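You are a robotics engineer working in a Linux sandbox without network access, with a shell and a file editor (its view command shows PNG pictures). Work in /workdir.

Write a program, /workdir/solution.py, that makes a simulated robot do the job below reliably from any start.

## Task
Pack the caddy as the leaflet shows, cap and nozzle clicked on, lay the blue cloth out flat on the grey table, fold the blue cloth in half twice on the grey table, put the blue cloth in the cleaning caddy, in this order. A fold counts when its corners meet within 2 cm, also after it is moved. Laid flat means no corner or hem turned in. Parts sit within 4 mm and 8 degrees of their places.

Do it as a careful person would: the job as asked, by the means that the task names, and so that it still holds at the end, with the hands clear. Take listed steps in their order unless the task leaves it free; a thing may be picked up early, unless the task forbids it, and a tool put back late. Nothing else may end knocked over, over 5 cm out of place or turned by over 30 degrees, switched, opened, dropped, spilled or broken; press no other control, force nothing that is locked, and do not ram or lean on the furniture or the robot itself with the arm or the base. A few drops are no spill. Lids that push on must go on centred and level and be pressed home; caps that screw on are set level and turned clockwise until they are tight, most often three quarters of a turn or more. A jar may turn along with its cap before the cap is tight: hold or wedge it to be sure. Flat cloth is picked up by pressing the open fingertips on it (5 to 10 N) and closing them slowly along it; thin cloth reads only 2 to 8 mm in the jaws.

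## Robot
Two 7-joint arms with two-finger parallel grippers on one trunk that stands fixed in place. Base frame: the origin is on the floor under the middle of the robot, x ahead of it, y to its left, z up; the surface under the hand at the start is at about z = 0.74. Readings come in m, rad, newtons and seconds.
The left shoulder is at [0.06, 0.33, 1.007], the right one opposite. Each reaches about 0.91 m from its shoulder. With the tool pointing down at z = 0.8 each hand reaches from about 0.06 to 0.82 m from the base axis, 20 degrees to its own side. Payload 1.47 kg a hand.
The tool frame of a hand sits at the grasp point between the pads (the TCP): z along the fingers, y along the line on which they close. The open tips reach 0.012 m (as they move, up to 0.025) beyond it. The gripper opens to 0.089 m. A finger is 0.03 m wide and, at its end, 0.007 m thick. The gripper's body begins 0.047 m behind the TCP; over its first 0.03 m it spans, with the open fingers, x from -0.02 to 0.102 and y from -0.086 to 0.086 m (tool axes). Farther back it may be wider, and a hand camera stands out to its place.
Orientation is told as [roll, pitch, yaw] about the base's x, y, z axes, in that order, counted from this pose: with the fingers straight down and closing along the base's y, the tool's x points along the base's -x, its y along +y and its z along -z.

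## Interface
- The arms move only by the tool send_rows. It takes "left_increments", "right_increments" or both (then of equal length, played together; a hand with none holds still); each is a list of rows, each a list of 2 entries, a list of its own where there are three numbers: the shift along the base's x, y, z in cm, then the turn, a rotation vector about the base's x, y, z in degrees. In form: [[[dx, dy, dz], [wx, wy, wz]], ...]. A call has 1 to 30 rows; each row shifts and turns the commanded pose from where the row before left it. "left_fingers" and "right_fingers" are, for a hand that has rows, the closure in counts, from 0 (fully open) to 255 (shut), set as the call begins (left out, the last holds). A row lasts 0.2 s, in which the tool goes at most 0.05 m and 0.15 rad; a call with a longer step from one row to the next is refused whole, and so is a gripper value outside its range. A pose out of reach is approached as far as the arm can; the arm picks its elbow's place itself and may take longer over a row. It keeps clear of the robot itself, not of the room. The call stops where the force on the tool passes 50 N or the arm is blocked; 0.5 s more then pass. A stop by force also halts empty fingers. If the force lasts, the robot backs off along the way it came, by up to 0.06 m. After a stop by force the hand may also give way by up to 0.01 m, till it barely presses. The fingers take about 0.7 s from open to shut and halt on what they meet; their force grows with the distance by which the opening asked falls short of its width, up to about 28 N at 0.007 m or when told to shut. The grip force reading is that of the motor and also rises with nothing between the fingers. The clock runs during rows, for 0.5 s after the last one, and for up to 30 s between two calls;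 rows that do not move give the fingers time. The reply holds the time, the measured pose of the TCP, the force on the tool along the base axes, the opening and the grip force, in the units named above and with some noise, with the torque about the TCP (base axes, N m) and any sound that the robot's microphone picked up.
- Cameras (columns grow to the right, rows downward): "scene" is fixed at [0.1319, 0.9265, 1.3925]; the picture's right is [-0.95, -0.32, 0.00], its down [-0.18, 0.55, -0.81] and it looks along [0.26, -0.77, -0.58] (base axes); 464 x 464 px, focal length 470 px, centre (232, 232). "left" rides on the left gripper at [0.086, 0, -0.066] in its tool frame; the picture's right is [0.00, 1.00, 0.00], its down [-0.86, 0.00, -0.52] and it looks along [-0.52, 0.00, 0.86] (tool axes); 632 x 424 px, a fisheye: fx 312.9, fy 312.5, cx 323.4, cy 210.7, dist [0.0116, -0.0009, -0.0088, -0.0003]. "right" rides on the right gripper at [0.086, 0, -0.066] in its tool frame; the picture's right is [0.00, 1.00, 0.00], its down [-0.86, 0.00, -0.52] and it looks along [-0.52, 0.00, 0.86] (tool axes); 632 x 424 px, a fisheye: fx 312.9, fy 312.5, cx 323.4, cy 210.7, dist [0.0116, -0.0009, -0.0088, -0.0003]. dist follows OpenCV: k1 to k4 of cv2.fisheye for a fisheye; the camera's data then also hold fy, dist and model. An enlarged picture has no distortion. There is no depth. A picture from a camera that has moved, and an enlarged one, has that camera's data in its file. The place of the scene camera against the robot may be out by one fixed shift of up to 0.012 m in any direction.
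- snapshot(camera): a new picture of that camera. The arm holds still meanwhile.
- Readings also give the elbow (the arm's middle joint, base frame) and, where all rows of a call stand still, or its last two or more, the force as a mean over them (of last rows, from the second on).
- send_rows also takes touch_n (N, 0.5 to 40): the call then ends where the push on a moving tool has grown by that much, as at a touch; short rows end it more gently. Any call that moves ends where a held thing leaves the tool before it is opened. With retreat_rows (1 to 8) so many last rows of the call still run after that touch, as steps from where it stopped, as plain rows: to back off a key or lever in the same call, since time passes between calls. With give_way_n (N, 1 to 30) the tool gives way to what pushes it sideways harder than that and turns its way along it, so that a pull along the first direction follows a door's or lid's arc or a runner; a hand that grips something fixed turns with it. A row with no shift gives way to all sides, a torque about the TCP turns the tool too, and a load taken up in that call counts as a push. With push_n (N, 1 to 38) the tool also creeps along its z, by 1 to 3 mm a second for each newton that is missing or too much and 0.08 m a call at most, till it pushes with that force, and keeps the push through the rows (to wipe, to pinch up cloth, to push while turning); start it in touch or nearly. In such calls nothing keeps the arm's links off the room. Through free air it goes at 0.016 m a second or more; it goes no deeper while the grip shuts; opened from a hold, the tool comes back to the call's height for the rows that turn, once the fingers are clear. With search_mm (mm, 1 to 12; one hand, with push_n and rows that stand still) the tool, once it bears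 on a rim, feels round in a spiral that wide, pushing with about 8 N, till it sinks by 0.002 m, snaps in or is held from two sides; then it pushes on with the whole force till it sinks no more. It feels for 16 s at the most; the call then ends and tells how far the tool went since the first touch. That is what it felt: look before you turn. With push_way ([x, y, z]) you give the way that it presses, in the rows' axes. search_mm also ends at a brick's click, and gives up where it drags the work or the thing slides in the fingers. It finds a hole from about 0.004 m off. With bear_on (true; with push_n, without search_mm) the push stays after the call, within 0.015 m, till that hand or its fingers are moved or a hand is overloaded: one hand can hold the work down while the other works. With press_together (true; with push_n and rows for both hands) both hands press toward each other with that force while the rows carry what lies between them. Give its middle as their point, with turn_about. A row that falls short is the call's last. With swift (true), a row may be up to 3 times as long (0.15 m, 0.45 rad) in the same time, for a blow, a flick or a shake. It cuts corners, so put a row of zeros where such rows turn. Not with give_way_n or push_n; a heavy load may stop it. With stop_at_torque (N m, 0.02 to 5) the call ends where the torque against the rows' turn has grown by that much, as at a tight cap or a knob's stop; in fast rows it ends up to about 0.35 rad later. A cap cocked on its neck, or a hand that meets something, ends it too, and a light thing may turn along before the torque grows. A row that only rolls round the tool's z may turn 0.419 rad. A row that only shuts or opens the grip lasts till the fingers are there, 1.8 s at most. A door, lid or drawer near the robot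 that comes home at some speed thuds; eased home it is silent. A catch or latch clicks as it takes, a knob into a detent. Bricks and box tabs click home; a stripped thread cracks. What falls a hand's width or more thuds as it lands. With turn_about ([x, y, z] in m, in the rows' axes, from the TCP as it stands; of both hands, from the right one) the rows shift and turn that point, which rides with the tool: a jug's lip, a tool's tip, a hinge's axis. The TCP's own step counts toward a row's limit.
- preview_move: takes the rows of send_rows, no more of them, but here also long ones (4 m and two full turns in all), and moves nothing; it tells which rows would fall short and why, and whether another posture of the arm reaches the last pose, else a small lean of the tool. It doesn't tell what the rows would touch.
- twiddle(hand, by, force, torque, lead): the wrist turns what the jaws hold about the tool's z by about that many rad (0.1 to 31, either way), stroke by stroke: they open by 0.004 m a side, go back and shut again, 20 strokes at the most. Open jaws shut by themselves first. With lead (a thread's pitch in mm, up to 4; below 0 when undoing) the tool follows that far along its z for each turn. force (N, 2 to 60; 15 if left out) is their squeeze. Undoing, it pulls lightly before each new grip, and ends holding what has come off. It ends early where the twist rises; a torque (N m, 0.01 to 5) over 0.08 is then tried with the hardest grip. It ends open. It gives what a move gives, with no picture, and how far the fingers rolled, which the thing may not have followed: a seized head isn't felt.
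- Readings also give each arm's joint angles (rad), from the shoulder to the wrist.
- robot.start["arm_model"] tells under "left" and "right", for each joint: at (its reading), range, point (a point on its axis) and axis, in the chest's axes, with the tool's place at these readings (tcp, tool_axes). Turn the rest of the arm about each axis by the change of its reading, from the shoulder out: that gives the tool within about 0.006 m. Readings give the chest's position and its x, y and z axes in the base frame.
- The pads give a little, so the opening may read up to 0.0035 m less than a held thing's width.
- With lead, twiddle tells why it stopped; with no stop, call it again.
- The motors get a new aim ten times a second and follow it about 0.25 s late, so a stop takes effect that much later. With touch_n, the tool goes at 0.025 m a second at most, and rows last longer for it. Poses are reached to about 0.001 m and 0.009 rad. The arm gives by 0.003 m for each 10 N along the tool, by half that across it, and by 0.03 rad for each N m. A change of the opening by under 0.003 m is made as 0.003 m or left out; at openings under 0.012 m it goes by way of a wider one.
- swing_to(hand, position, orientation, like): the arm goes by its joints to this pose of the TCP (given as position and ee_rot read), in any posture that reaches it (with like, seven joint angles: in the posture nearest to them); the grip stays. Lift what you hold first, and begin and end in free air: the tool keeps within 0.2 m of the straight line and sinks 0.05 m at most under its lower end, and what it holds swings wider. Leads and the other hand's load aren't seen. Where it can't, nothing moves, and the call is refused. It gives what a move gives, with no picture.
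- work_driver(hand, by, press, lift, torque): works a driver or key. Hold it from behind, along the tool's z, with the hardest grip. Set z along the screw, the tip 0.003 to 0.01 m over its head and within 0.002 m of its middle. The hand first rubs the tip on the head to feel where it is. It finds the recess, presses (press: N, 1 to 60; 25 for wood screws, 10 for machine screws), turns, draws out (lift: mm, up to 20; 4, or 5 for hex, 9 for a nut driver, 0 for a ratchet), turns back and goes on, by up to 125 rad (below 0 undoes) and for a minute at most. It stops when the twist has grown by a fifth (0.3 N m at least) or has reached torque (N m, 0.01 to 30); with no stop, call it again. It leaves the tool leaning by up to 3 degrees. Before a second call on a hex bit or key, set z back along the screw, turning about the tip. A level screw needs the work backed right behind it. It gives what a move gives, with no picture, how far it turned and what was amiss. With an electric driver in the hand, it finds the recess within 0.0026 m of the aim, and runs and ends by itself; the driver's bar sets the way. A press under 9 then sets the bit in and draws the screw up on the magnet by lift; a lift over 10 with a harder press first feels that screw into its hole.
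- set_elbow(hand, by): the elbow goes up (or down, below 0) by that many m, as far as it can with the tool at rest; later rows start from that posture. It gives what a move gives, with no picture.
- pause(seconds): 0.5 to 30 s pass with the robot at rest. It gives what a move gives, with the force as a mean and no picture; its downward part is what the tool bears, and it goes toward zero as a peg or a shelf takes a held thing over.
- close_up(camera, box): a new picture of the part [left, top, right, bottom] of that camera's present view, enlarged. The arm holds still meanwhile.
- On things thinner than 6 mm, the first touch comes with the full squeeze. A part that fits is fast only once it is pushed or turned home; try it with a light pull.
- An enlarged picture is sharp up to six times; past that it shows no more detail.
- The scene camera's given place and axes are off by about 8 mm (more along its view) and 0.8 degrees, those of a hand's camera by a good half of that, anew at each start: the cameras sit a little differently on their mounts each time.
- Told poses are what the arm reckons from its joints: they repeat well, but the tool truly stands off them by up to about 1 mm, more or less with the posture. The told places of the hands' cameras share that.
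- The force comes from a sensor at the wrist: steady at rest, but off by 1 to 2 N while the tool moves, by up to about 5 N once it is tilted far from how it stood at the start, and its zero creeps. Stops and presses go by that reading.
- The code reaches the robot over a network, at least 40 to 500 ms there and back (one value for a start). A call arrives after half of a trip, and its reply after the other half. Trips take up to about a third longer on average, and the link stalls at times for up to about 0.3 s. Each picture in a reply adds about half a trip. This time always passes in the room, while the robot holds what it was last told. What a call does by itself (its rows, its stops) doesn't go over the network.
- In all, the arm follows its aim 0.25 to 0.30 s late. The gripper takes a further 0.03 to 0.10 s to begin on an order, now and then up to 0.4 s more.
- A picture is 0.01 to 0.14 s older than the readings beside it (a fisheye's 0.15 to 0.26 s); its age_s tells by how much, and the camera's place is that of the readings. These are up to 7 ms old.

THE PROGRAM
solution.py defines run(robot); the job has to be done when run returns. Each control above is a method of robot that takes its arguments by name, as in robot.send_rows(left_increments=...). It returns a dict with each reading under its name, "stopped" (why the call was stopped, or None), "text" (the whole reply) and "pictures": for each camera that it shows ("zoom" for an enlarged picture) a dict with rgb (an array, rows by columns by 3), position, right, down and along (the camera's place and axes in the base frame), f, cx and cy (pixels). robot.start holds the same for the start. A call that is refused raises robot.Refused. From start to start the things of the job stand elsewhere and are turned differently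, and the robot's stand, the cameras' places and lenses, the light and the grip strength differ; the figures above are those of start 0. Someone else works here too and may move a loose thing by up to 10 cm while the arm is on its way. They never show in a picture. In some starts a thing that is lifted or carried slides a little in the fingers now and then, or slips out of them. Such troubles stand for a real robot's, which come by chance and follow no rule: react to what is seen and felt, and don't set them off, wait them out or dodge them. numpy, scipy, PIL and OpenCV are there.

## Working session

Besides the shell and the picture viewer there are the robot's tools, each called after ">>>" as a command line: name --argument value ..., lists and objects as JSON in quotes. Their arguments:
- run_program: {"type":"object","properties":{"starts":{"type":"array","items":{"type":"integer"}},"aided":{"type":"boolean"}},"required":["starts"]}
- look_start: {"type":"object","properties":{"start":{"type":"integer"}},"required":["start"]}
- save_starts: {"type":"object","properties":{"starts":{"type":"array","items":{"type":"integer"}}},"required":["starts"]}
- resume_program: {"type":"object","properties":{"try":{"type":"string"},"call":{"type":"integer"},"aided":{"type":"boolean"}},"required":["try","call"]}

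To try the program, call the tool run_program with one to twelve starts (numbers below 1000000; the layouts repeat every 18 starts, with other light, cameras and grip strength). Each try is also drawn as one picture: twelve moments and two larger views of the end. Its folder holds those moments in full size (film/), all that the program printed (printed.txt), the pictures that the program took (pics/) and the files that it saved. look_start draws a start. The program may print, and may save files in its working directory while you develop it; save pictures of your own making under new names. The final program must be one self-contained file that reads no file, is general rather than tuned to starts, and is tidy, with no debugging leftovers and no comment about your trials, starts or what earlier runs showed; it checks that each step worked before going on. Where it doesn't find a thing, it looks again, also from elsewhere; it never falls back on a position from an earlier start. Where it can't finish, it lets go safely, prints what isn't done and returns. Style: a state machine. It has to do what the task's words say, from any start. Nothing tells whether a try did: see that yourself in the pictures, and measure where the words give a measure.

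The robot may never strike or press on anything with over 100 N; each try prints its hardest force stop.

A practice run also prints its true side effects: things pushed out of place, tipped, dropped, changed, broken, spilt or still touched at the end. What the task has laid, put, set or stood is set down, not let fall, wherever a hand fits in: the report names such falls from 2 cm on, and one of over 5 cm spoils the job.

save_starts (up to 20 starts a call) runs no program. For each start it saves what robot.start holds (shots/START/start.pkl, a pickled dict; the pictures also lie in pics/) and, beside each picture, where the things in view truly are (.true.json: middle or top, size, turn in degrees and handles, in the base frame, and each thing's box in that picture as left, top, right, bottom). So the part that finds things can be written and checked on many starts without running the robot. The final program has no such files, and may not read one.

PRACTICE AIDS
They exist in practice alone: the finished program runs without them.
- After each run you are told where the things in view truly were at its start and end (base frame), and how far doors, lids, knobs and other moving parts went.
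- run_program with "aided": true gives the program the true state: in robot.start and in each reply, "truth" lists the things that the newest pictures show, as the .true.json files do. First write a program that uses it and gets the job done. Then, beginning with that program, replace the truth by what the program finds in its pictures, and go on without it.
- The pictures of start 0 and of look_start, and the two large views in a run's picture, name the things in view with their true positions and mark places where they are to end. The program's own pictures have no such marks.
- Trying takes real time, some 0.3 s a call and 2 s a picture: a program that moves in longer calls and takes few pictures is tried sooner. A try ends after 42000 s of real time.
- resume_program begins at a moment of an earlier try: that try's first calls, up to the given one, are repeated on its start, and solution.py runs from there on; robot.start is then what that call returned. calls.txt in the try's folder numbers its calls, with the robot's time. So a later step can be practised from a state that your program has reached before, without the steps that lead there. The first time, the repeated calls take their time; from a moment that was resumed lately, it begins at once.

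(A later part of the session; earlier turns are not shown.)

```bash
cd /workdir; cat src/g_pack.py
```

```text
# ---------------------------------------------------------------- moving about

class GiveUp(Exception):
    """The job can't be finished; the message says why."""


def overhead(x, y, z=1.16):
    """The pose that has the hand's camera look straight down on that point."""
    R = tool_axes(0.0, np.radians(31))
    return np.array([x, y, z]) - R @ [0.086, 0, -0.066], R


def is_low(R):
    """Whether a hand turned like that sees the table at a grazing angle."""
    return R[2, 2] > -0.62


SIDE = {"left": 1, "right": -1}
PARKED = {hand: (np.array([0.25, 0.64 * side, 1.02]), tool_axes(0.6 * side)) for hand, side in SIDE.items()}
LOOKOUTS = [(0.42, 0.33), (0.58, 0.2), (0.34, 0.0), (0.42, -0.4), (0.58, -0.15), (0.34, 0.47), (0.52, 0.5), (0.5, -0.58)]


class Worker:
    """What every stage of the job needs: safe travel, looking round, and a count of attempts."""

    def __init__(self, robot):
        self.body = Body(robot)
        self.cameras = Cameras(self.body)
        self.room = Room([arm.shoulder for arm in self.body.arms.values()])
        self.attempts = Counter()

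    def attempt(self, what, limit):
        self.attempts[what] += 1
        if self.attempts[what] > limit:
            raise GiveUp(f"could not {what}")
        return self.attempts[what]

    def route(self, hand, p, R, obstacles, load=None, headroom=0.02):
        """Poses from here to there, raised wherever the hand or its load would pass too close over something."""
        way = [self.body.pose(hand)] + self.body.way_round(hand, p, R, 12)
        places, turns = (np.array(column) for column in zip(*way))
        points = np.concatenate(hand_shape(0.03, max(self.body.gap(hand), 0.03) if load is not None else FULL_GAP))
        points = points if load is None else np.r_[points, load]
        lifts = np.maximum(headroom - obstacles.clearance(places, turns, points, 0.02), 0)
        lifts = np.max([np.roll(np.pad(lifts, 1), by) for by in (-1, 0, 1)], axis=0)[1:-1]
        return list(zip(places + lifts[:, None] * UP, turns)) + [(p, R)]

    def change_posture(self, hand, p, R):
        """Lifts the hand well clear and swings the arm into its usual posture on the way to a pose."""
        def aloft(p, R):
            places = np.linspace(at_height(p, 1.02), [0.42, 0.25 * SIDE[hand], 1.02], 6)
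            arm = self.body.arms[hand]
            return places[np.minimum(arm.slack(arm.postures(places, np.array([R] * 6))), 0.25).argmax()], R

        here, turned = self.body.pose(hand)
        if here[2] < 1.0:
            self.body.follow(self.body.through({hand: [(at_height(here, max(here[2], 0.93)), None), aloft(here, turned)]}))
        self.body.swing(hand, *aloft(p, R))

    def path_to(self, hand, p, R, obstacles, load):
        path = self.body.rows_along(hand, self.route(hand, p, R, obstacles, load)) + [(p, R)] * 2
        if self.body.keeps_posture(hand, path):
            return path
        self.change_posture(hand, p, R)
        return self.body.rows_along(hand, self.route(hand, p, R, obstacles, load)) + [(p, R)] * 2

    def travel(self, goals, load=None, but=(), gaps=None):
        """Takes hands to poses clear of everything known, and tells whether they got there."""
        goals = {hand: goal for hand, goal in goals.items() if not self.body.is_at(hand, *goal)}
        if goals:
            obstacles = Obstacles(self.room.heights(but))
            paths = {hand: self.path_to(hand, *goal, obstacles, load) for hand, goal in goals.items()}
            if self.body.follow(paths, gaps)["stopped"]:
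                return False
        for hand, goal in goals.items():
            if not self.body.is_at(hand, *goal, 0.005) and self.body.is_at(hand, *goal, 0.03):
                self.body.move(hand, *goal)
        return all(self.body.is_at(hand, *goal, 0.005) for hand, goal in goals.items())

    def park(self, hand):
        if not self.body.is_at(hand, *PARKED[hand], 0.03):
            self.travel({hand: PARKED[hand]}, gaps={hand: FULL_GAP})

    def look_down_on(self, x, y):
        hand = "left" if y >= 0 else "right"
        if SIDE[hand] * self.body.at(other(hand))[1] > -0.3 or abs(y) < 0.1:
            self.park(other(hand))
        self.travel({hand: overhead(x, y)}, gaps={hand: FULL_GAP})
        return self.cameras.look(hand)

    def see_slab(self, slab, view):
        """Finds the caddy or the board anew in a wide view; what is packed in the caddy moves with it."""
        rough = spot_slab(slab, view, self.room)
        laid = fit_slab(rough, view, self.room.hides(view))
        if rough.score > 0.45 and laid.score > 0.55:
            self.room.lay(laid)
        return rough.score > 0.45 and laid.score > 0.55

    def see_parts(self, view):
        """Notes where the loose parts are, and gives all their sightings."""
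        found = [matches[0] for matches in sightings(set(PARTS) - self.room.packed, view, self.room)]
        for placed in sorted(found, key=lambda placed: merit(placed) - self.room.doubt(placed)):
            if merit(placed) - self.room.doubt(placed) > 0.3:
                self.room.parts[placed.part] = placed
        return found


# ---------------------------------------------------------------- packing the caddy

class Packer(Worker):
    """The states that take the five parts to their places, in the leaflet's order."""

    def __init__(self, robot):
        super().__init__(robot)
        self.part = self.trip = self.held = None
        self.failed, self.false_leads, self.clicked = [], [], False

    def look_round(self):
        """Learns how the cameras sit and finds the caddy, the board, the parts and the cloth."""
        self.travel({hand: overhead(0.57, 0.22 * side) for hand, side in SIDE.items()}, gaps=dict.fromkeys(HANDS, FULL_GAP))
        far = {hand: self.cameras.calibrate(hand)[0] for hand in HANDS}
        self.travel({"left": overhead(*LOOKOUTS[0]), "right": overhead(*LOOKOUTS[3])})
        near = {hand: self.cameras.look(hand) for hand in HANDS}
        for slab, hand in ((CADDY, "right"), (BOARD, "left")):
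            any(self.see_slab(slab, view) for view in (near[hand], far[hand], far[other(hand)]))
        for view in (*near.values(), *far.values()):
            self.room.see_cloth(view)
        self.see_parts(far["left"])
        self.see_parts(near["left"])
        return self.next_part if CADDY in self.room.slabs else self.find_caddy

    def find_caddy(self):
        x, y = LOOKOUTS[(2 + self.attempt("find the caddy", 6)) % len(LOOKOUTS)]
        return self.next_part if self.see_slab(CADDY, self.look_down_on(x, y)) else self.find_caddy

    def next_part(self):
        part = next((part for part in PARTS if part not in self.room.packed), None)
        if part is not self.part:
            self.part, self.failed, self.false_leads = part, [], []
        if part is None:
            return self.after_packing
        return self.reach_for_part if part is SPRAY and part in self.room.parts else self.find_part

    def find_part(self):
        """Looks from above, first near where the part was last seen and then from elsewhere."""
        last = self.room.parts.get(self.part)
        near = np.array(LOOKOUTS[0]) if last is None else last.centre[:2]
        self.attempt(f"find the {self.part.name}", 8)

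        def promise(placed):
            return merit(placed) - 0.2 * sum(np.linalg.norm((placed.centre - lead)[:2]) < 0.02 for lead in self.false_leads)

        for x, y in sorted(LOOKOUTS, key=lambda lookout: np.linalg.norm(lookout - near)):
            view = self.look_down_on(x, y)
            self.see_slab(BOARD if y > 0 else CADDY, view)
            self.room.see_cloth(view)
            leads = [placed for placed in self.see_parts(view) if placed.part is self.part and promise(placed) > 0.33]
            if leads:
                self.room.parts[self.part] = max(
                    leads, key=lambda placed: promise(placed) - min(np.linalg.norm(placed.centre[:2] - near), 0.3))
                return self.reach_for_part
        self.false_leads = []
        return self.find_part

    def see_seated(self, view):
        """The part at its place in the caddy, if that is what the picture shows."""
        seat = seat_of(self.part, self.room)
        laid = fit_slab(self.room.slabs[CADDY], view, self.room.hides(view) | seat.cover(view))
        if laid.score > 0.55:
            self.room.lay(laid)
        seen = fit_outline(seat_of(self.part, self.room), view, np.eye(3) / 0.003, np.eye(3)[:2] / 0.02,
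                           floor=CADDY_TOP + 0.003)
        return seen if seen.score > 0.4 and self.is_seated(seen) else None

    def see_part(self, hand, expected):
        """The exact place of the part, looked for where it should be and then in the whole view."""
        for points in (expected.rings(), None):
            view = self.cameras.look(hand, points, 0.025)
            if np.linalg.norm(expected.centre - seat_of(self.part, self.room).centre) < 0.045:
                seen = self.see_seated(view)
                if seen is not None:
                    return seen
            rivals = {self.part, CAP} if self.part is SPRAY else {self.part}
            leads = [m for m in sightings(rivals, view, self.room, expected.centre) if m[0].part is self.part]
            places = [(pin_down(matches, view, self.room), matches[0].score) for matches in leads[:3]]
            best, _ = max(places, key=lambda pair: pair[0].score + 1.5 * pair[1], default=(None, 0))
            if best is not None and best.score > self.part.fair_fit:
                self.see_surroundings(view, best)
                return best if points is not None else replace(best, score=0.0)
        return None

    def see_surroundings(self, view, seen):
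        """Sets right what a close view of a part shows of the board and of the other loose parts."""
        if BOARD in self.room.slabs:
            laid = fit_slab(self.room.slabs[BOARD], view, seen.cover(view))
            if laid.score > 0.5:
                self.room.lay(laid)
        for part in set(self.room.parts) - self.room.packed - {seen.part}:
            if ruled_out(self.room.parts[part], view, seen):
                del self.room.parts[part]

    def plan(self):
        patience = 1 - min(self.attempts[f"move the {self.part.name} on"], 3) / 3
        return Planner(self.body, self.room, self.part, self.failed).plan(self.room.parts[self.part], patience)

    def reach_for_part(self):
        """Brings a hand before the part and has a close look; goes on when the plan still holds after it."""
        self.attempt(f"reach the {self.part.name}", 16)
        expected, trip = self.room.parts[self.part], self.plan()
        if trip is None:
            hand = "left" if expected.centre[1] > 0 else "right"
            goal = self.viewpoint(hand, expected.centre)
        else:
            hand, goal = trip.hand, (stand_off(trip.pick.p, trip.pick.R), trip.pick.R)
        self.park(other(hand))
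        if not self.travel({hand: goal}, gaps={hand: FULL_GAP}) and trip is not None:
            self.failed.append((hand, trip.pick.p, trip.pick.R))
            return self.reach_for_part
        seen = self.see_part(hand, expected)
        if seen is None:
            self.false_leads.append(expected.centre)
            self.failed += [(hand, trip.pick.p, trip.pick.R)] if trip else []
            return self.find_part
        self.room.parts[self.part] = seen
        if self.is_seated(seen):
            return self.note_packed
        self.trip = self.plan()
        if self.trip is None:
            return self.make_room
        pick = self.trip.pick
        ready = seen.score and self.trip.hand == hand and self.body.is_at(hand, stand_off(pick.p, pick.R), pick.R, 0.035)
        return self.grasp_part if ready else self.reach_for_part

    def viewpoint(self, hand, point):
        """An easy pose from which the hand's camera has that point near the middle of its picture."""
        arm = self.body.arms[hand]
        R = np.array([tool_axes(azimuth, lean) for azimuth in np.arange(12) * np.pi / 6 for lean in (0.15, 0.5)])
        p = at_height(point, max(point[2], TABLE + 0.03)) - 0.12 * R[..., 2]
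        q = arm.postures(p, R)
        effort = np.nan_to_num(np.abs(q - self.body.joints(hand)).sum(1))
        best = np.argmax(np.minimum(arm.slack(q), 0.4) - 0.02 * effort)
        return p[best], R[best]

    def make_room(self):
        """Pushes the board a little away from a part that lies too close to it for a finger."""
        placed, board = self.room.parts[self.part], self.room.slabs.get(BOARD)
        self.attempt(f"get at the {self.part.name}", 3)
        beside = board is not None and (np.abs(board.own(placed.centre)[:2]) < BOARD.outline[2, :2] + 0.05).all()
        if not beside or placed.centre[2] - placed.part.rise(placed.axis) > TABLE + 0.006:
            return self.find_part
        x, y, _ = board.own(placed.centre)
        obstacles, arm = Obstacles(self.room.heights()), self.body.arms["left"]
        ways = list(product((-1, 1), (0.025, 0.05), (0, np.pi)))
        along = np.array([y + way * (placed.part.length / 2 + apart) for way, apart, _ in ways])
        p = np.array([at_height(board.place([np.sign(x) * 0.056, own, 0]), TABLE + 0.032) for own in along])
        R = np.array([tool_axes(board.yaw + np.pi / 2 + flip) for _, _, flip in ways])
        clear = obstacles.clearance(p, R, np.concatenate(hand_shape(0, 0)), 0.0025) > 0
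        merit = np.minimum(arm.slack(arm.postures(p, R)), 0.3) - np.abs(along - y) + clear - 5 * np.abs(along) ** 2
        p, R, push = p[merit.argmax()], R[merit.argmax()], -np.sign(x) * heading(board.yaw)
        self.park("right")
        self.travel({"left": (p + 0.035 * UP, R)}, gaps={"left": 0})
        if not self.body.move("left", p, R, step=0.005, touch_n=4)["stopped"]:
            self.body.move("left", p + 0.026 * push, R, step=0.005, touch_n=15)
        self.body.follow(self.body.through({"left": [(p, R), (p + 0.06 * UP, R)]}))
        return self.find_part

    def is_seated(self, placed):
        seat = seat_of(placed.part, self.room)
        return np.linalg.norm(placed.centre - seat.centre) < 0.005 and angle(placed.axis, seat.axis) < 0.12

    def holds_part(self):
        width = self.trip.grip.width(self.part)
        return 0.7 * width < self.body.gap(self.trip.hand) < width + 0.003

    def grasp_part(self):
        hand, pick, placed = self.trip.hand, self.trip.pick, self.room.parts[self.part]
        self.attempt(f"pick up the {self.part.name}", 9)
        before = pick.p - 0.03 * pick.R[:, 2]
        self.body.follow(self.body.through({hand: [(stand_off(pick.p, pick.R), pick.R), (before, None)]}, 0.015),
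                         {hand: pick.opening})
        self.body.move(hand, pick.p, pick.R, step=0.005, touch_n=4)
        if self.body.is_at(hand, pick.p, pick.R, 0.0025):
            self.body.still([hand], 1, {hand: 0})
            if self.holds_part():
                p, R = self.body.pose(hand)
                self.held = Placed(self.part, (placed.centre - p) @ R * [1, 0, 1], unit(placed.axis @ R * [1, 0, 1]))
                return self.carry_part
        self.failed.append((hand, pick.p, pick.R))
        self.let_go(hand, pick.opening)
        return self.reach_for_part

    def let_go(self, hand, opening):
        p, R = self.body.pose(hand)
        self.body.still([hand], 1, {hand: opening})
        self.body.follow(self.body.through({hand: [(p - 0.03 * R[:, 2], R), (stand_off(p, R, 0.01), R)]}, 0.015))

    def in_hand(self):
        p, R = self.body.pose(self.trip.hand)
        return Placed(self.part, p + R @ self.held.centre, R @ self.held.axis)

    def pose_for(self, target, R):
        """The tool pose, turned as little as may be from R, that has the held part at the target."""
        axis = R @ self.held.axis
        R = turn(unit(np.cross(axis, target.axis)) * angle(axis, target.axis)) @ R
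        return target.centre - R @ self.held.centre, R

    def carry_to(self, p, R):
        return self.travel({self.trip.hand: (p, R)}, self.held.rings(8).reshape(-1, 3), but=(self.part,))

    def carry_part(self):
        """Takes the part before its seat or over its stopover; a low hand first has a look at the seat from above."""
        trip, hand = self.trip, self.trip.hand
        self.attempt(f"carry the {self.part.name}", 14)
        if trip.final and is_low(trip.place.R):
            R = tool_axes(azimuth_of(np.cross(UP, trip.place.R[:, 1])), 0.35)
            mouth = trip.target.at(ENTRY[self.part])
            arrived = self.carry_to(mouth - R @ [0.05, 0, 0.12], R)
            if arrived and self.holds_part() and not self.see_seat(self.cameras.look(hand, mouth, 0.075)):
                return self.find_seat
        target = seat_of(self.part, self.room) if trip.final else trip.target
        p, R = self.pose_for(target, trip.place.R)
        goal = stand_off(p, R, ENTRY[self.part] + 0.02) if trip.final else p + 0.03 * UP
        arrived = self.holds_part() and self.carry_to(goal, R)
        if not self.holds_part():
            return self.part_dropped
        if not arrived:
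            self.failed.append((hand, trip.place.p, trip.place.R))
            return self.replan_carry
        return self.aim_part if trip.final else self.set_part_down

    def replan_carry(self):
        self.trip = Planner(self.body, self.room, self.part, self.failed).onward(self.trip)
        if self.trip is None:
            raise GiveUp(f"found nowhere to put the {self.part.name}")
        return self.carry_part

    def part_dropped(self):
        self.room.parts[self.part] = Placed(self.part, at_height(self.in_hand().centre, TABLE + self.part.radius), heading(0))
        self.false_leads, self.held = [], None
        return self.find_part

    def feel_down(self, hand, p, R):
        """Lowers the hand towards a pose till it meets something, and tells how far above the pose that was."""
        self.body.move(hand, p - 0.002 * UP, R, step=0.003, touch_n=3)
        return self.body.at(hand)[2] - p[2]

    def press(self, hand, force, rows, **options):
        """Bears down with that force, and notes the click of a part that goes home."""
        reply = self.body.still([hand], rows, push_n=force, push_way=[0, 0, -1], **options)
        self.clicked |= any(sound in reply["text"] for sound in ("snap", "click"))

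    def set_part_down(self):
        hand, target = self.trip.hand, self.trip.target
        self.attempts[f"move the {self.part.name} on"] += 1
        p, R = self.pose_for(target, self.trip.place.R)
        self.body.move(hand, p + 0.012 * UP, R, step=0.01)
        if self.feel_down(hand, p, R) < -0.0015:
            self.press(hand, 2, 2)
        self.release()
        return self.reach_for_part

    def release(self):
        self.room.parts[self.part], self.held = self.in_hand(), None
        self.let_go(self.trip.hand, self.trip.place.opening)

    def see_held(self, view):
        """Finds how the part sits in the fingers by now: it can only have slid and turned along the pads."""
        (p, R), expected = view.tool, self.in_hand()
        slides = R.T / [[0.003], [0.0004], [0.003]]
        turns = np.array([R[:, 1] / 0.005, np.cross(expected.axis, R[:, 1]) / 0.04])
        seen = fit_outline(expected, view, 2 * slides, 3 * turns)
        if seen.score < 0.5:
            slid = fit_outline(settle(expected, view, R.T[[0, 2, 1]], 0.0015), view, slides, turns)
            seen = slid if slid.score > max(seen.score + 0.2, 0.55) else seen
        if seen.score > 0.45:
            self.held = Placed(self.part, (seen.centre - p) @ R, seen.axis @ R)
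        return seen

    def see_seat(self, view):
        """Finds the caddy, or the bottle that takes the part, where it was expected."""
        hidden = self.room.hides(view) | self.in_hand().cover(view)
        laid = fit_slab(self.room.slabs[CADDY], view, hidden)
        if laid.score > 0.55:
            self.room.lay(laid)
        if self.part not in BASES:
            return laid.score > 0.55
        base = fit_outline(self.room.parts[BASES[self.part][0]], view, UP[None] / 0.0005, np.eye(3)[:2] / 0.01,
                           floor=CADDY_TOP + 0.003, hidden=self.in_hand().cover(view))
        if base.score > 0.5:
            self.room.parts[base.part] = base
        return max(base.score, laid.score - 0.05) > 0.5

    def aim_part(self):
        """Looks at the part in the hand and at its seat, which may have been moved meanwhile."""
        hand, seat = self.trip.hand, seat_of(self.part, self.room)
        view = self.cameras.look(hand, np.concatenate([seat.rings(), self.in_hand().rings()]), 0.035)
        self.see_held(view)
        return self.seat_part if is_low(view.tool[1]) or self.see_seat(view) else self.find_seat

    def find_seat(self):
        hand = self.trip.hand
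        self.attempt(f"see where the {self.part.name} goes", 5)
        self.carry_to(*overhead(*self.room.slabs[CADDY].centre[:2], 1.2))
        self.see_slab(CADDY, self.cameras.look(hand))
        return self.replan_carry if self.holds_part() else self.part_dropped

    def seat_part(self):
        """Feels the part into its place, searching round where it lands on the rim, and presses a push fit home."""
        hand, seat, entry = self.trip.hand, seat_of(self.part, self.room), ENTRY[self.part]
        tries, pushed_on = self.attempt(f"seat the {self.part.name}", 7), self.part in BASES
        p, R = self.pose_for(seat, self.trip.place.R)
        above = p + (entry + 0.004) * UP
        self.body.follow(self.body.through({hand: [(above + 0.008 * UP, R), (above, None), (above, None)]}, 0.02))
        if not self.holds_part():
            return self.part_dropped
        self.clicked, short = False, self.feel_down(hand, p, R)
        if short > 0.7 * entry:
            self.press(hand, 36 if pushed_on else 8, 3, search_mm=5)
        elif short > 0.0015 and not pushed_on:
            self.press(hand, 5, 2)
        if not self.clicked and (self.body.at(hand)[2] - p[2] > 0.7 * entry or pushed_on and short < -0.0012):
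            self.body.move(hand, above + 0.015 * UP, R, step=0.01)
            if tries % 2 == 0:
                self.failed.append((hand, self.trip.place.p, self.trip.place.R))
            return self.find_seat
        if pushed_on:
            if not self.clicked:
                self.press(hand, 37, 4)
            self.press(hand, 2, 2)
        self.release()
        return self.check_seat

    def check_seat(self):
        hand, seat = self.trip.hand, seat_of(self.part, self.room)
        self.body.still([hand], 1, {hand: FULL_GAP})
        seen = self.see_seated(self.cameras.look(hand, seat.rings(), 0.04))
        if seen is None:
            return self.reach_for_part
        self.room.parts[self.part] = seen
        return self.note_packed

    def note_packed(self):
        if self.part in BASES and not self.clicked:
            return self.press_home
        self.room.packed.add(self.part)
        self.clicked = False
        return self.next_part

    def press_home(self):
        """Presses on the top of a part that hasn't clicked yet with one of the shut fingers."""
        hand, placed, arm = "right", self.room.parts[self.part], self.body.arms["right"]
        self.attempt(f"click the {self.part.name} on", 3)
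        R = np.array([tool_axes(azimuth) for azimuth in np.arange(12) * np.pi / 6])
        p = placed.at(self.part.length) + tip_length(0) * UP + 0.0035 * R[..., 1] * (self.part is NOZZLE)
        q = arm.postures(p, R)
        best = np.argmax(np.minimum(arm.slack(q), 0.4) - 0.03 * np.nan_to_num(np.abs(q - self.body.joints(hand)).sum(1)))
        p, R = p[best], R[best]
        self.park("left")
        self.body.move(hand, self.body.at(hand) + 0.02 * UP)
        if self.travel({hand: (p + 0.03 * UP, R)}, gaps={hand: 0}):
            self.body.move(hand, p + 0.008 * UP, R, step=0.01)
            if self.feel_down(hand, p - 0.003 * UP, R) > 0:
                self.press(hand, 38, 5)
                self.clicked = True
        self.body.move(hand, p + 0.04 * UP, R, step=0.02)
        self.trip = replace(self.trip, hand=hand)
        return self.check_seat
```

```bash
cd /workdir; cat exp/lib8.py exp/rlib.py
```

```text
EDGE={0:(-80,-20),2:(-70,-5),3:(-60,-20),6:(-55,-10),7:(-78,-15),9:(-92,-22),10:(-105,-5),11:(-50,0),12:(-55,5),15:(-92,-25),16:(-60,5),17:(-75,-5)}
YC={0:-.08,2:.02,3:-.04,6:-.03,7:-.06,9:-.03,10:-.1,11:-.07,12:-.02,15:-.04,16:-.03,17:-.1}
SG={'left':1,'right':-1}; X=np.array([1.,0,0]); Y=np.array([0,1.,0])
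IN={'left':tool_axes(-np.pi/2),'right':tool_axes(np.pi/2)}; OUT={'left':IN['right'],'right':IN['left']}
B=[None]
def corners(tag):
    t=truth('blue cloth'); C=np.array(t['own_corners'])
    say('   ',tag,t['own_corners'],'open',t['lies_open'],'top',t['top_z']); return C
def spread(C): return round(1000*max(np.linalg.norm((p-q)[:2]) for p in C for q in C))
def go(routes,step=.048,gaps=None,**k): return B[0].follow(B[0].through(routes,step),gaps,**k)
def press(hs,up=0,n=7):
    b=B[0]
    go({h:[(at_height(b.at(h),.7755+up),None)] for h in hs},0.03)
    go({h:[(at_height(b.at(h),.7675+up),None)]*3 for h in hs},push_n=n); show(b,'pressed',hs)
def pinch(hs,up=0,plain=False):
    b=B[0]; press(hs,up)
    if plain: go({h:[(b.at(h)+[0,0,.0005],None)]*2 for h in hs},gaps={h:0 for h in hs})
    else: b.still(hs,2,{h:0 for h in hs},push_n=7)
    show(b,'shut',hs)
def plough(hs,out,g,steps,up=0):
    """out: outward direction; inner finger stays"""
    b=B[0]; press(hs,up)
    for k in range(1,steps):
        go({h:[(b.at(h)-out*g/steps/2,None)] for h in hs},gaps={h:g*(1-k/steps) for h in hs},push_n=7); show(b,'step',hs)
    b.still(hs,2,{h:0 for h in hs},push_n=7); show(b,'shut',hs)
def rel(hs,pts,d,step=.03,gaps=None):
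    b=B[0]; go({h:[(at_height(b.at(h)+t*d,z),None) for t,z in pts] for h in hs},step,gaps)
def let_go(hs,d,run=.05,gap=.05):
    b=B[0]; go({h:[(b.at(h)+run*d,None),(b.at(h)+run*d+[0,0,.03],None)] for h in hs},.025,{h:gap for h in hs})
def leaning(R,out,deg): return turn(np.cross(UP,out)*np.radians(deg))@R
def lay_flat(robot):
    b=B[0]=Body(robot); s=START%18
    for h,y in(('left',.17),('right',-.22)): b.swing(h,np.array([.42,y,1.0]),tool_axes(0))
    a3,a2=np.radians(EDGE[s]); R={'left':tool_axes(a3),'right':tool_axes(a2)}
    hs=HANDS; C=np.array(truth('blue cloth',robot.start)['own_corners'])
    for g,f in((.04,.005),(.05,.01),(.06,.01)):
        inn=g/2-f
        P={'left':C[3]+.018*heading(a3)+inn*heading(a3-np.pi/2),'right':C[2]+.018*heading(a2)+inn*heading(a2+np.pi/2)}
        go({h:b.crossing(h,at_height(P[h],.83),R[h]) for h in hs},gaps={h:g for h in hs})
        pinch(hs,plain=True); hs=[h for h in hs if b.gap(h)<.0005]
        if not hs: break
        go({h:[(b.at(h)+[0,0,.04],None)] for h in hs},gaps={h:.03 for h in hs}); C=corners('retry')
    yc=YC[s]
    go({h:[(b.at(h)+[0,0,.05],None),([.34,yc+SG[h]*.135,1.12],IN[h])] for h in HANDS},gaps={h:0 for h in HANDS}); show(b,'lifted')
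    go({h:[([.34,yc+SG[h]*.175,1.12],None)] for h in HANDS},touch_n=2); show(b,'stretched'); corners('hang')
    if min(b.gap(h) for h in HANDS)<0.0003: raise Exception('dropped')
    w=(b.at('left')[1]-b.at('right')[1])/2-.002; xf=.595
    go({h:[([x,yc+SG[h]*w,z],None) for x,z in [(.23,1.12),(.24,1.085),(.29,1.045),(xf-.04,.82),(xf,.804)]] for h in HANDS},.035)
    let_go(HANDS,X)
    C=corners('FLAT'); say('sides',[round(float(np.linalg.norm(C[i]-C[(i+1)%4])),3) for i in range(4)])
    return b,yc,C
def best_line(C):
    """fold line that brings 0 on 3 and 1 on 2"""
    M=C.mean(0); e0=unit(at_height((C[1]+C[2])-(C[0]+C[3]),0))
    def res(p):
        e=heading(azimuth_of(e0)+p[0]); n=np.cross(UP,e); m=M+p[1]*n
        f=lambda q:q-2*((q-m)@n)*n
        return np.r_[(f(C[0])-C[3])[:2],(f(C[1])-C[2])[:2]]
    p=least_squares(res,[0,0]).x; e=heading(azimuth_of(e0)+p[0]); return M+p[1]*np.cross(UP,e),e
def fold1(yc,C,d,ls=1.,gap=.04,x0=None):
    b=B[0]; L,Rr=(C[0]+C[3])/2,(C[1]+C[2])/2; m,e=best_line(C); n=np.cross(UP,e)
    L=L-ls*((L-m)@n)*n; Rr=Rr-ls*((Rr-m)@n)*n; e=unit(at_height(Rr-L,0))
    P={'left':L+.018*e,'right':Rr-.018*e}; R={'left':tool_axes(azimuth_of(e)),'right':tool_axes(azimuth_of(-e))}
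    go({h:[(at_height(P[h],.82),R[h])] for h in HANDS},gaps={h:gap for h in HANDS}); pinch(HANDS,plain=True); corners('pinched')
    w=np.linalg.norm(b.at('left')-b.at('right'))/2; x0=x0 or (.27 if d>0 else .52)
    go({h:[(at_height(b.at(h),.94),None),([x0,yc+SG[h]*w,.945],IN[h])] for h in HANDS},.03,{h:0 for h in HANDS}); corners('hang')
    rel(HANDS,[(.01,.925),(.03,.905),(.16,.80),(.20,.79)],d*X,.025)
    let_go(HANDS,d*X)
    C=corners('FOLD1'); say('miss1',1000*(C[3]-C[0])[:2],1000*(C[2]-C[1])[:2]); return C
def tray_of(robot):
    cad=np.array(truth('cleaning caddy',robot.start)['centre']); tray=np.array([t for t in robot.start['truth'] if t['name']=='cleaning caddy' and 'top' in t][0]['top'])
    return tray,unit(at_height(cad-tray,0))
def look(h,c,az,half=110):
    b=B[0]; go({h:b.crossing(h,at_height(c-.02*heading(az),.90),tool_axes(az))},gaps={h:.088}); zoom(b,h,c,half)
def m2_lay(hs,d,z=0.):
    rel(hs,[(.10,.905+z),(.16,.85+z),(.205,.80+z),(.23,.79+z)],d,.025)
def in_line(n,P,R,g):
    b=B[0]
    go({h:[(at_height(b.at(h),.90),None)]+b.crossing(h,[P[h][0],b.at(h)[1]+SG[h]*.03,.92],R[h]) for h in HANDS},gaps={h:g for h in HANDS})
    go({h:[(at_height(P[h],.88),R[h]),(at_height(P[h],.80),None)] for h in HANDS})
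def carry(robot,diag,cg,depth=.006):
    b=B[0]; h='right'; C=corners('before carry')
    tray,holes=tray_of(robot); side=np.cross(UP,holes); m=C.mean(0)
    P=m-diag*(cg/2-depth-.015); best=None; arm=b.arms[h]
    for s1 in(1,-1):
        for s2 in(1,-1):
            d=unit(-holes+s2*side); a0=azimuth_of(s1*diag); a1=a0+azimuth_of(d)-azimuth_of(diag)
            R0,R1=tool_axes(a0),tool_axes(a1)
            score=min(arm.ease(at_height(P,.77),R0),arm.ease(at_height(tray-.15*d,1.0),R1),arm.ease(at_height(tray+.14*d,.8),R1))
            if score>0: score=min(score,.3)-.05*abs(arm.posture(at_height(P,.9),R0)[6]-arm.posture(at_height(tray,.9),R1)[6])+1
            if best is None or score>best[0]: best=(score,R0,R1,d,a0)
    score,R0,R1,d,a0=best; say('entry',d,score)
    go({h:b.crossing(h,at_height(P,.85),R0)},gaps={h:cg}); go({h:[(at_height(P,.81),None)]})
    pinch([h],-.004); corners('pinched')
    go({h:[(b.at(h)+[0,0,.03],None),(at_height(b.at(h)-.08*diag,.91),None),(at_height(b.at(h)-.12*diag,1.04),None)]},.03,{h:0}); show(b,'up',[h]); corners('up')
    go({h:b.crossing(h,at_height(tray-.16*d,1.04),R1)},.035)
    go({h:[(at_height(tray+t*d,z),None) for t,z in[(-.16,1.0),(-.13,.975),(-.07,.94),(.07,.825),(.10,.808)]]},.025); show(b,'in',[h]); corners('in')
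    let_go([h],d,.03,.055); go({h:[(b.at(h)+[0,0,.10],None)]})
    go({h:[(at_height(tray,.96),None)]},gaps={h:.088}); zoom(b,h,tray,190)
    C=corners('END'); say('spread3',spread(C),'centre',np.array(truth('blue cloth')['centre'])-tray)
def resume(robot):
    b=B[0]=Body(robot); _LAST[0]=robot.start; return b
def tip_pic(h,half=90,dy=0):
    B[0].call('close_up',camera=h,box=[323-half,300-half+dy,323+half,300+half+dy])
def two(tag,idx):
    C=np.array(truth('blue cloth')['own_corners']); say(tag,'t=%.1f'%B[0].reading['time_s'],*[mm(C[i]-[0,0,.74]) for i in idx],'top',mm(truth('blue cloth')['top_z']-.74),*['%s %s g%d Fz%.1f'%(h[0],mm(B[0].at(h)-[0,0,.74]),1000*B[0].gap(h),B[0].force(h)[2]) for h in WATCH]); return C
WATCH=['left']
def tip_len(g): return .0255-.0544+np.sqrt(.055**2-(g/2-.008)**2)
def tcp_for(tip,R,g,side):
    """TCP that puts the pad's lower edge of the finger on that side (unit vector) at tip"""
    y=R[:,1]*np.sign(R[:,1]@side); return tip-R[:,2]*tip_len(g)-y*g/2
def tip_of(h,side):
    p,R=B[0].pose(h); g=B[0].gap(h); y=R[:,1]*np.sign(R[:,1]@side); return p+R[:,2]*tip_len(g)+y*g/2
def soft_pinch(hem,out,cam,g=.046,lean=5,stack=.004,final=.006,pic=None,off=.006):
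    """hem: {hand: point on outermost hem}"""
    b=B[0]; hs=list(hem); R={h:leaning(tool_axes(azimuth_of(cam[h])),out,lean) for h in hs}
    P={h:tcp_for(at_height(hem[h]+off*out,.7406),R[h],g,out) for h in hs}
    go({h:b.crossing(h,P[h]+.06*UP,R[h]) for h in hs},gaps={h:g for h in hs})
    go({h:[(P[h]+.008*UP,None)] for h in hs})
    for h in hs: go({h:[(P[h]-.006*UP,None)]},.005,touch_n=1.5)
    z={h:tip_of(h,out)[2] for h in hs}; anchor={h:tip_of(h,-out) for h in hs}; say('touch z',mm(np.array(list(z.values()))*10-7.4))
    if pic: pic('touch')
    for gk,up in((g-.012,0),(g-.024,0),(g-.033,.002),(final,.003)):
        T={h:tcp_for(anchor[h],R[h],gk,-out) for h in hs}
        for h in hs: T[h][2]=tcp_for(at_height(anchor[h],z[h]+up),R[h],gk,out)[2]
        go({h:[(T[h],None)] for h in hs},gaps={h:gk for h in hs})
        if pic: pic('g%d'%(1000*gk))
    return anchor
```

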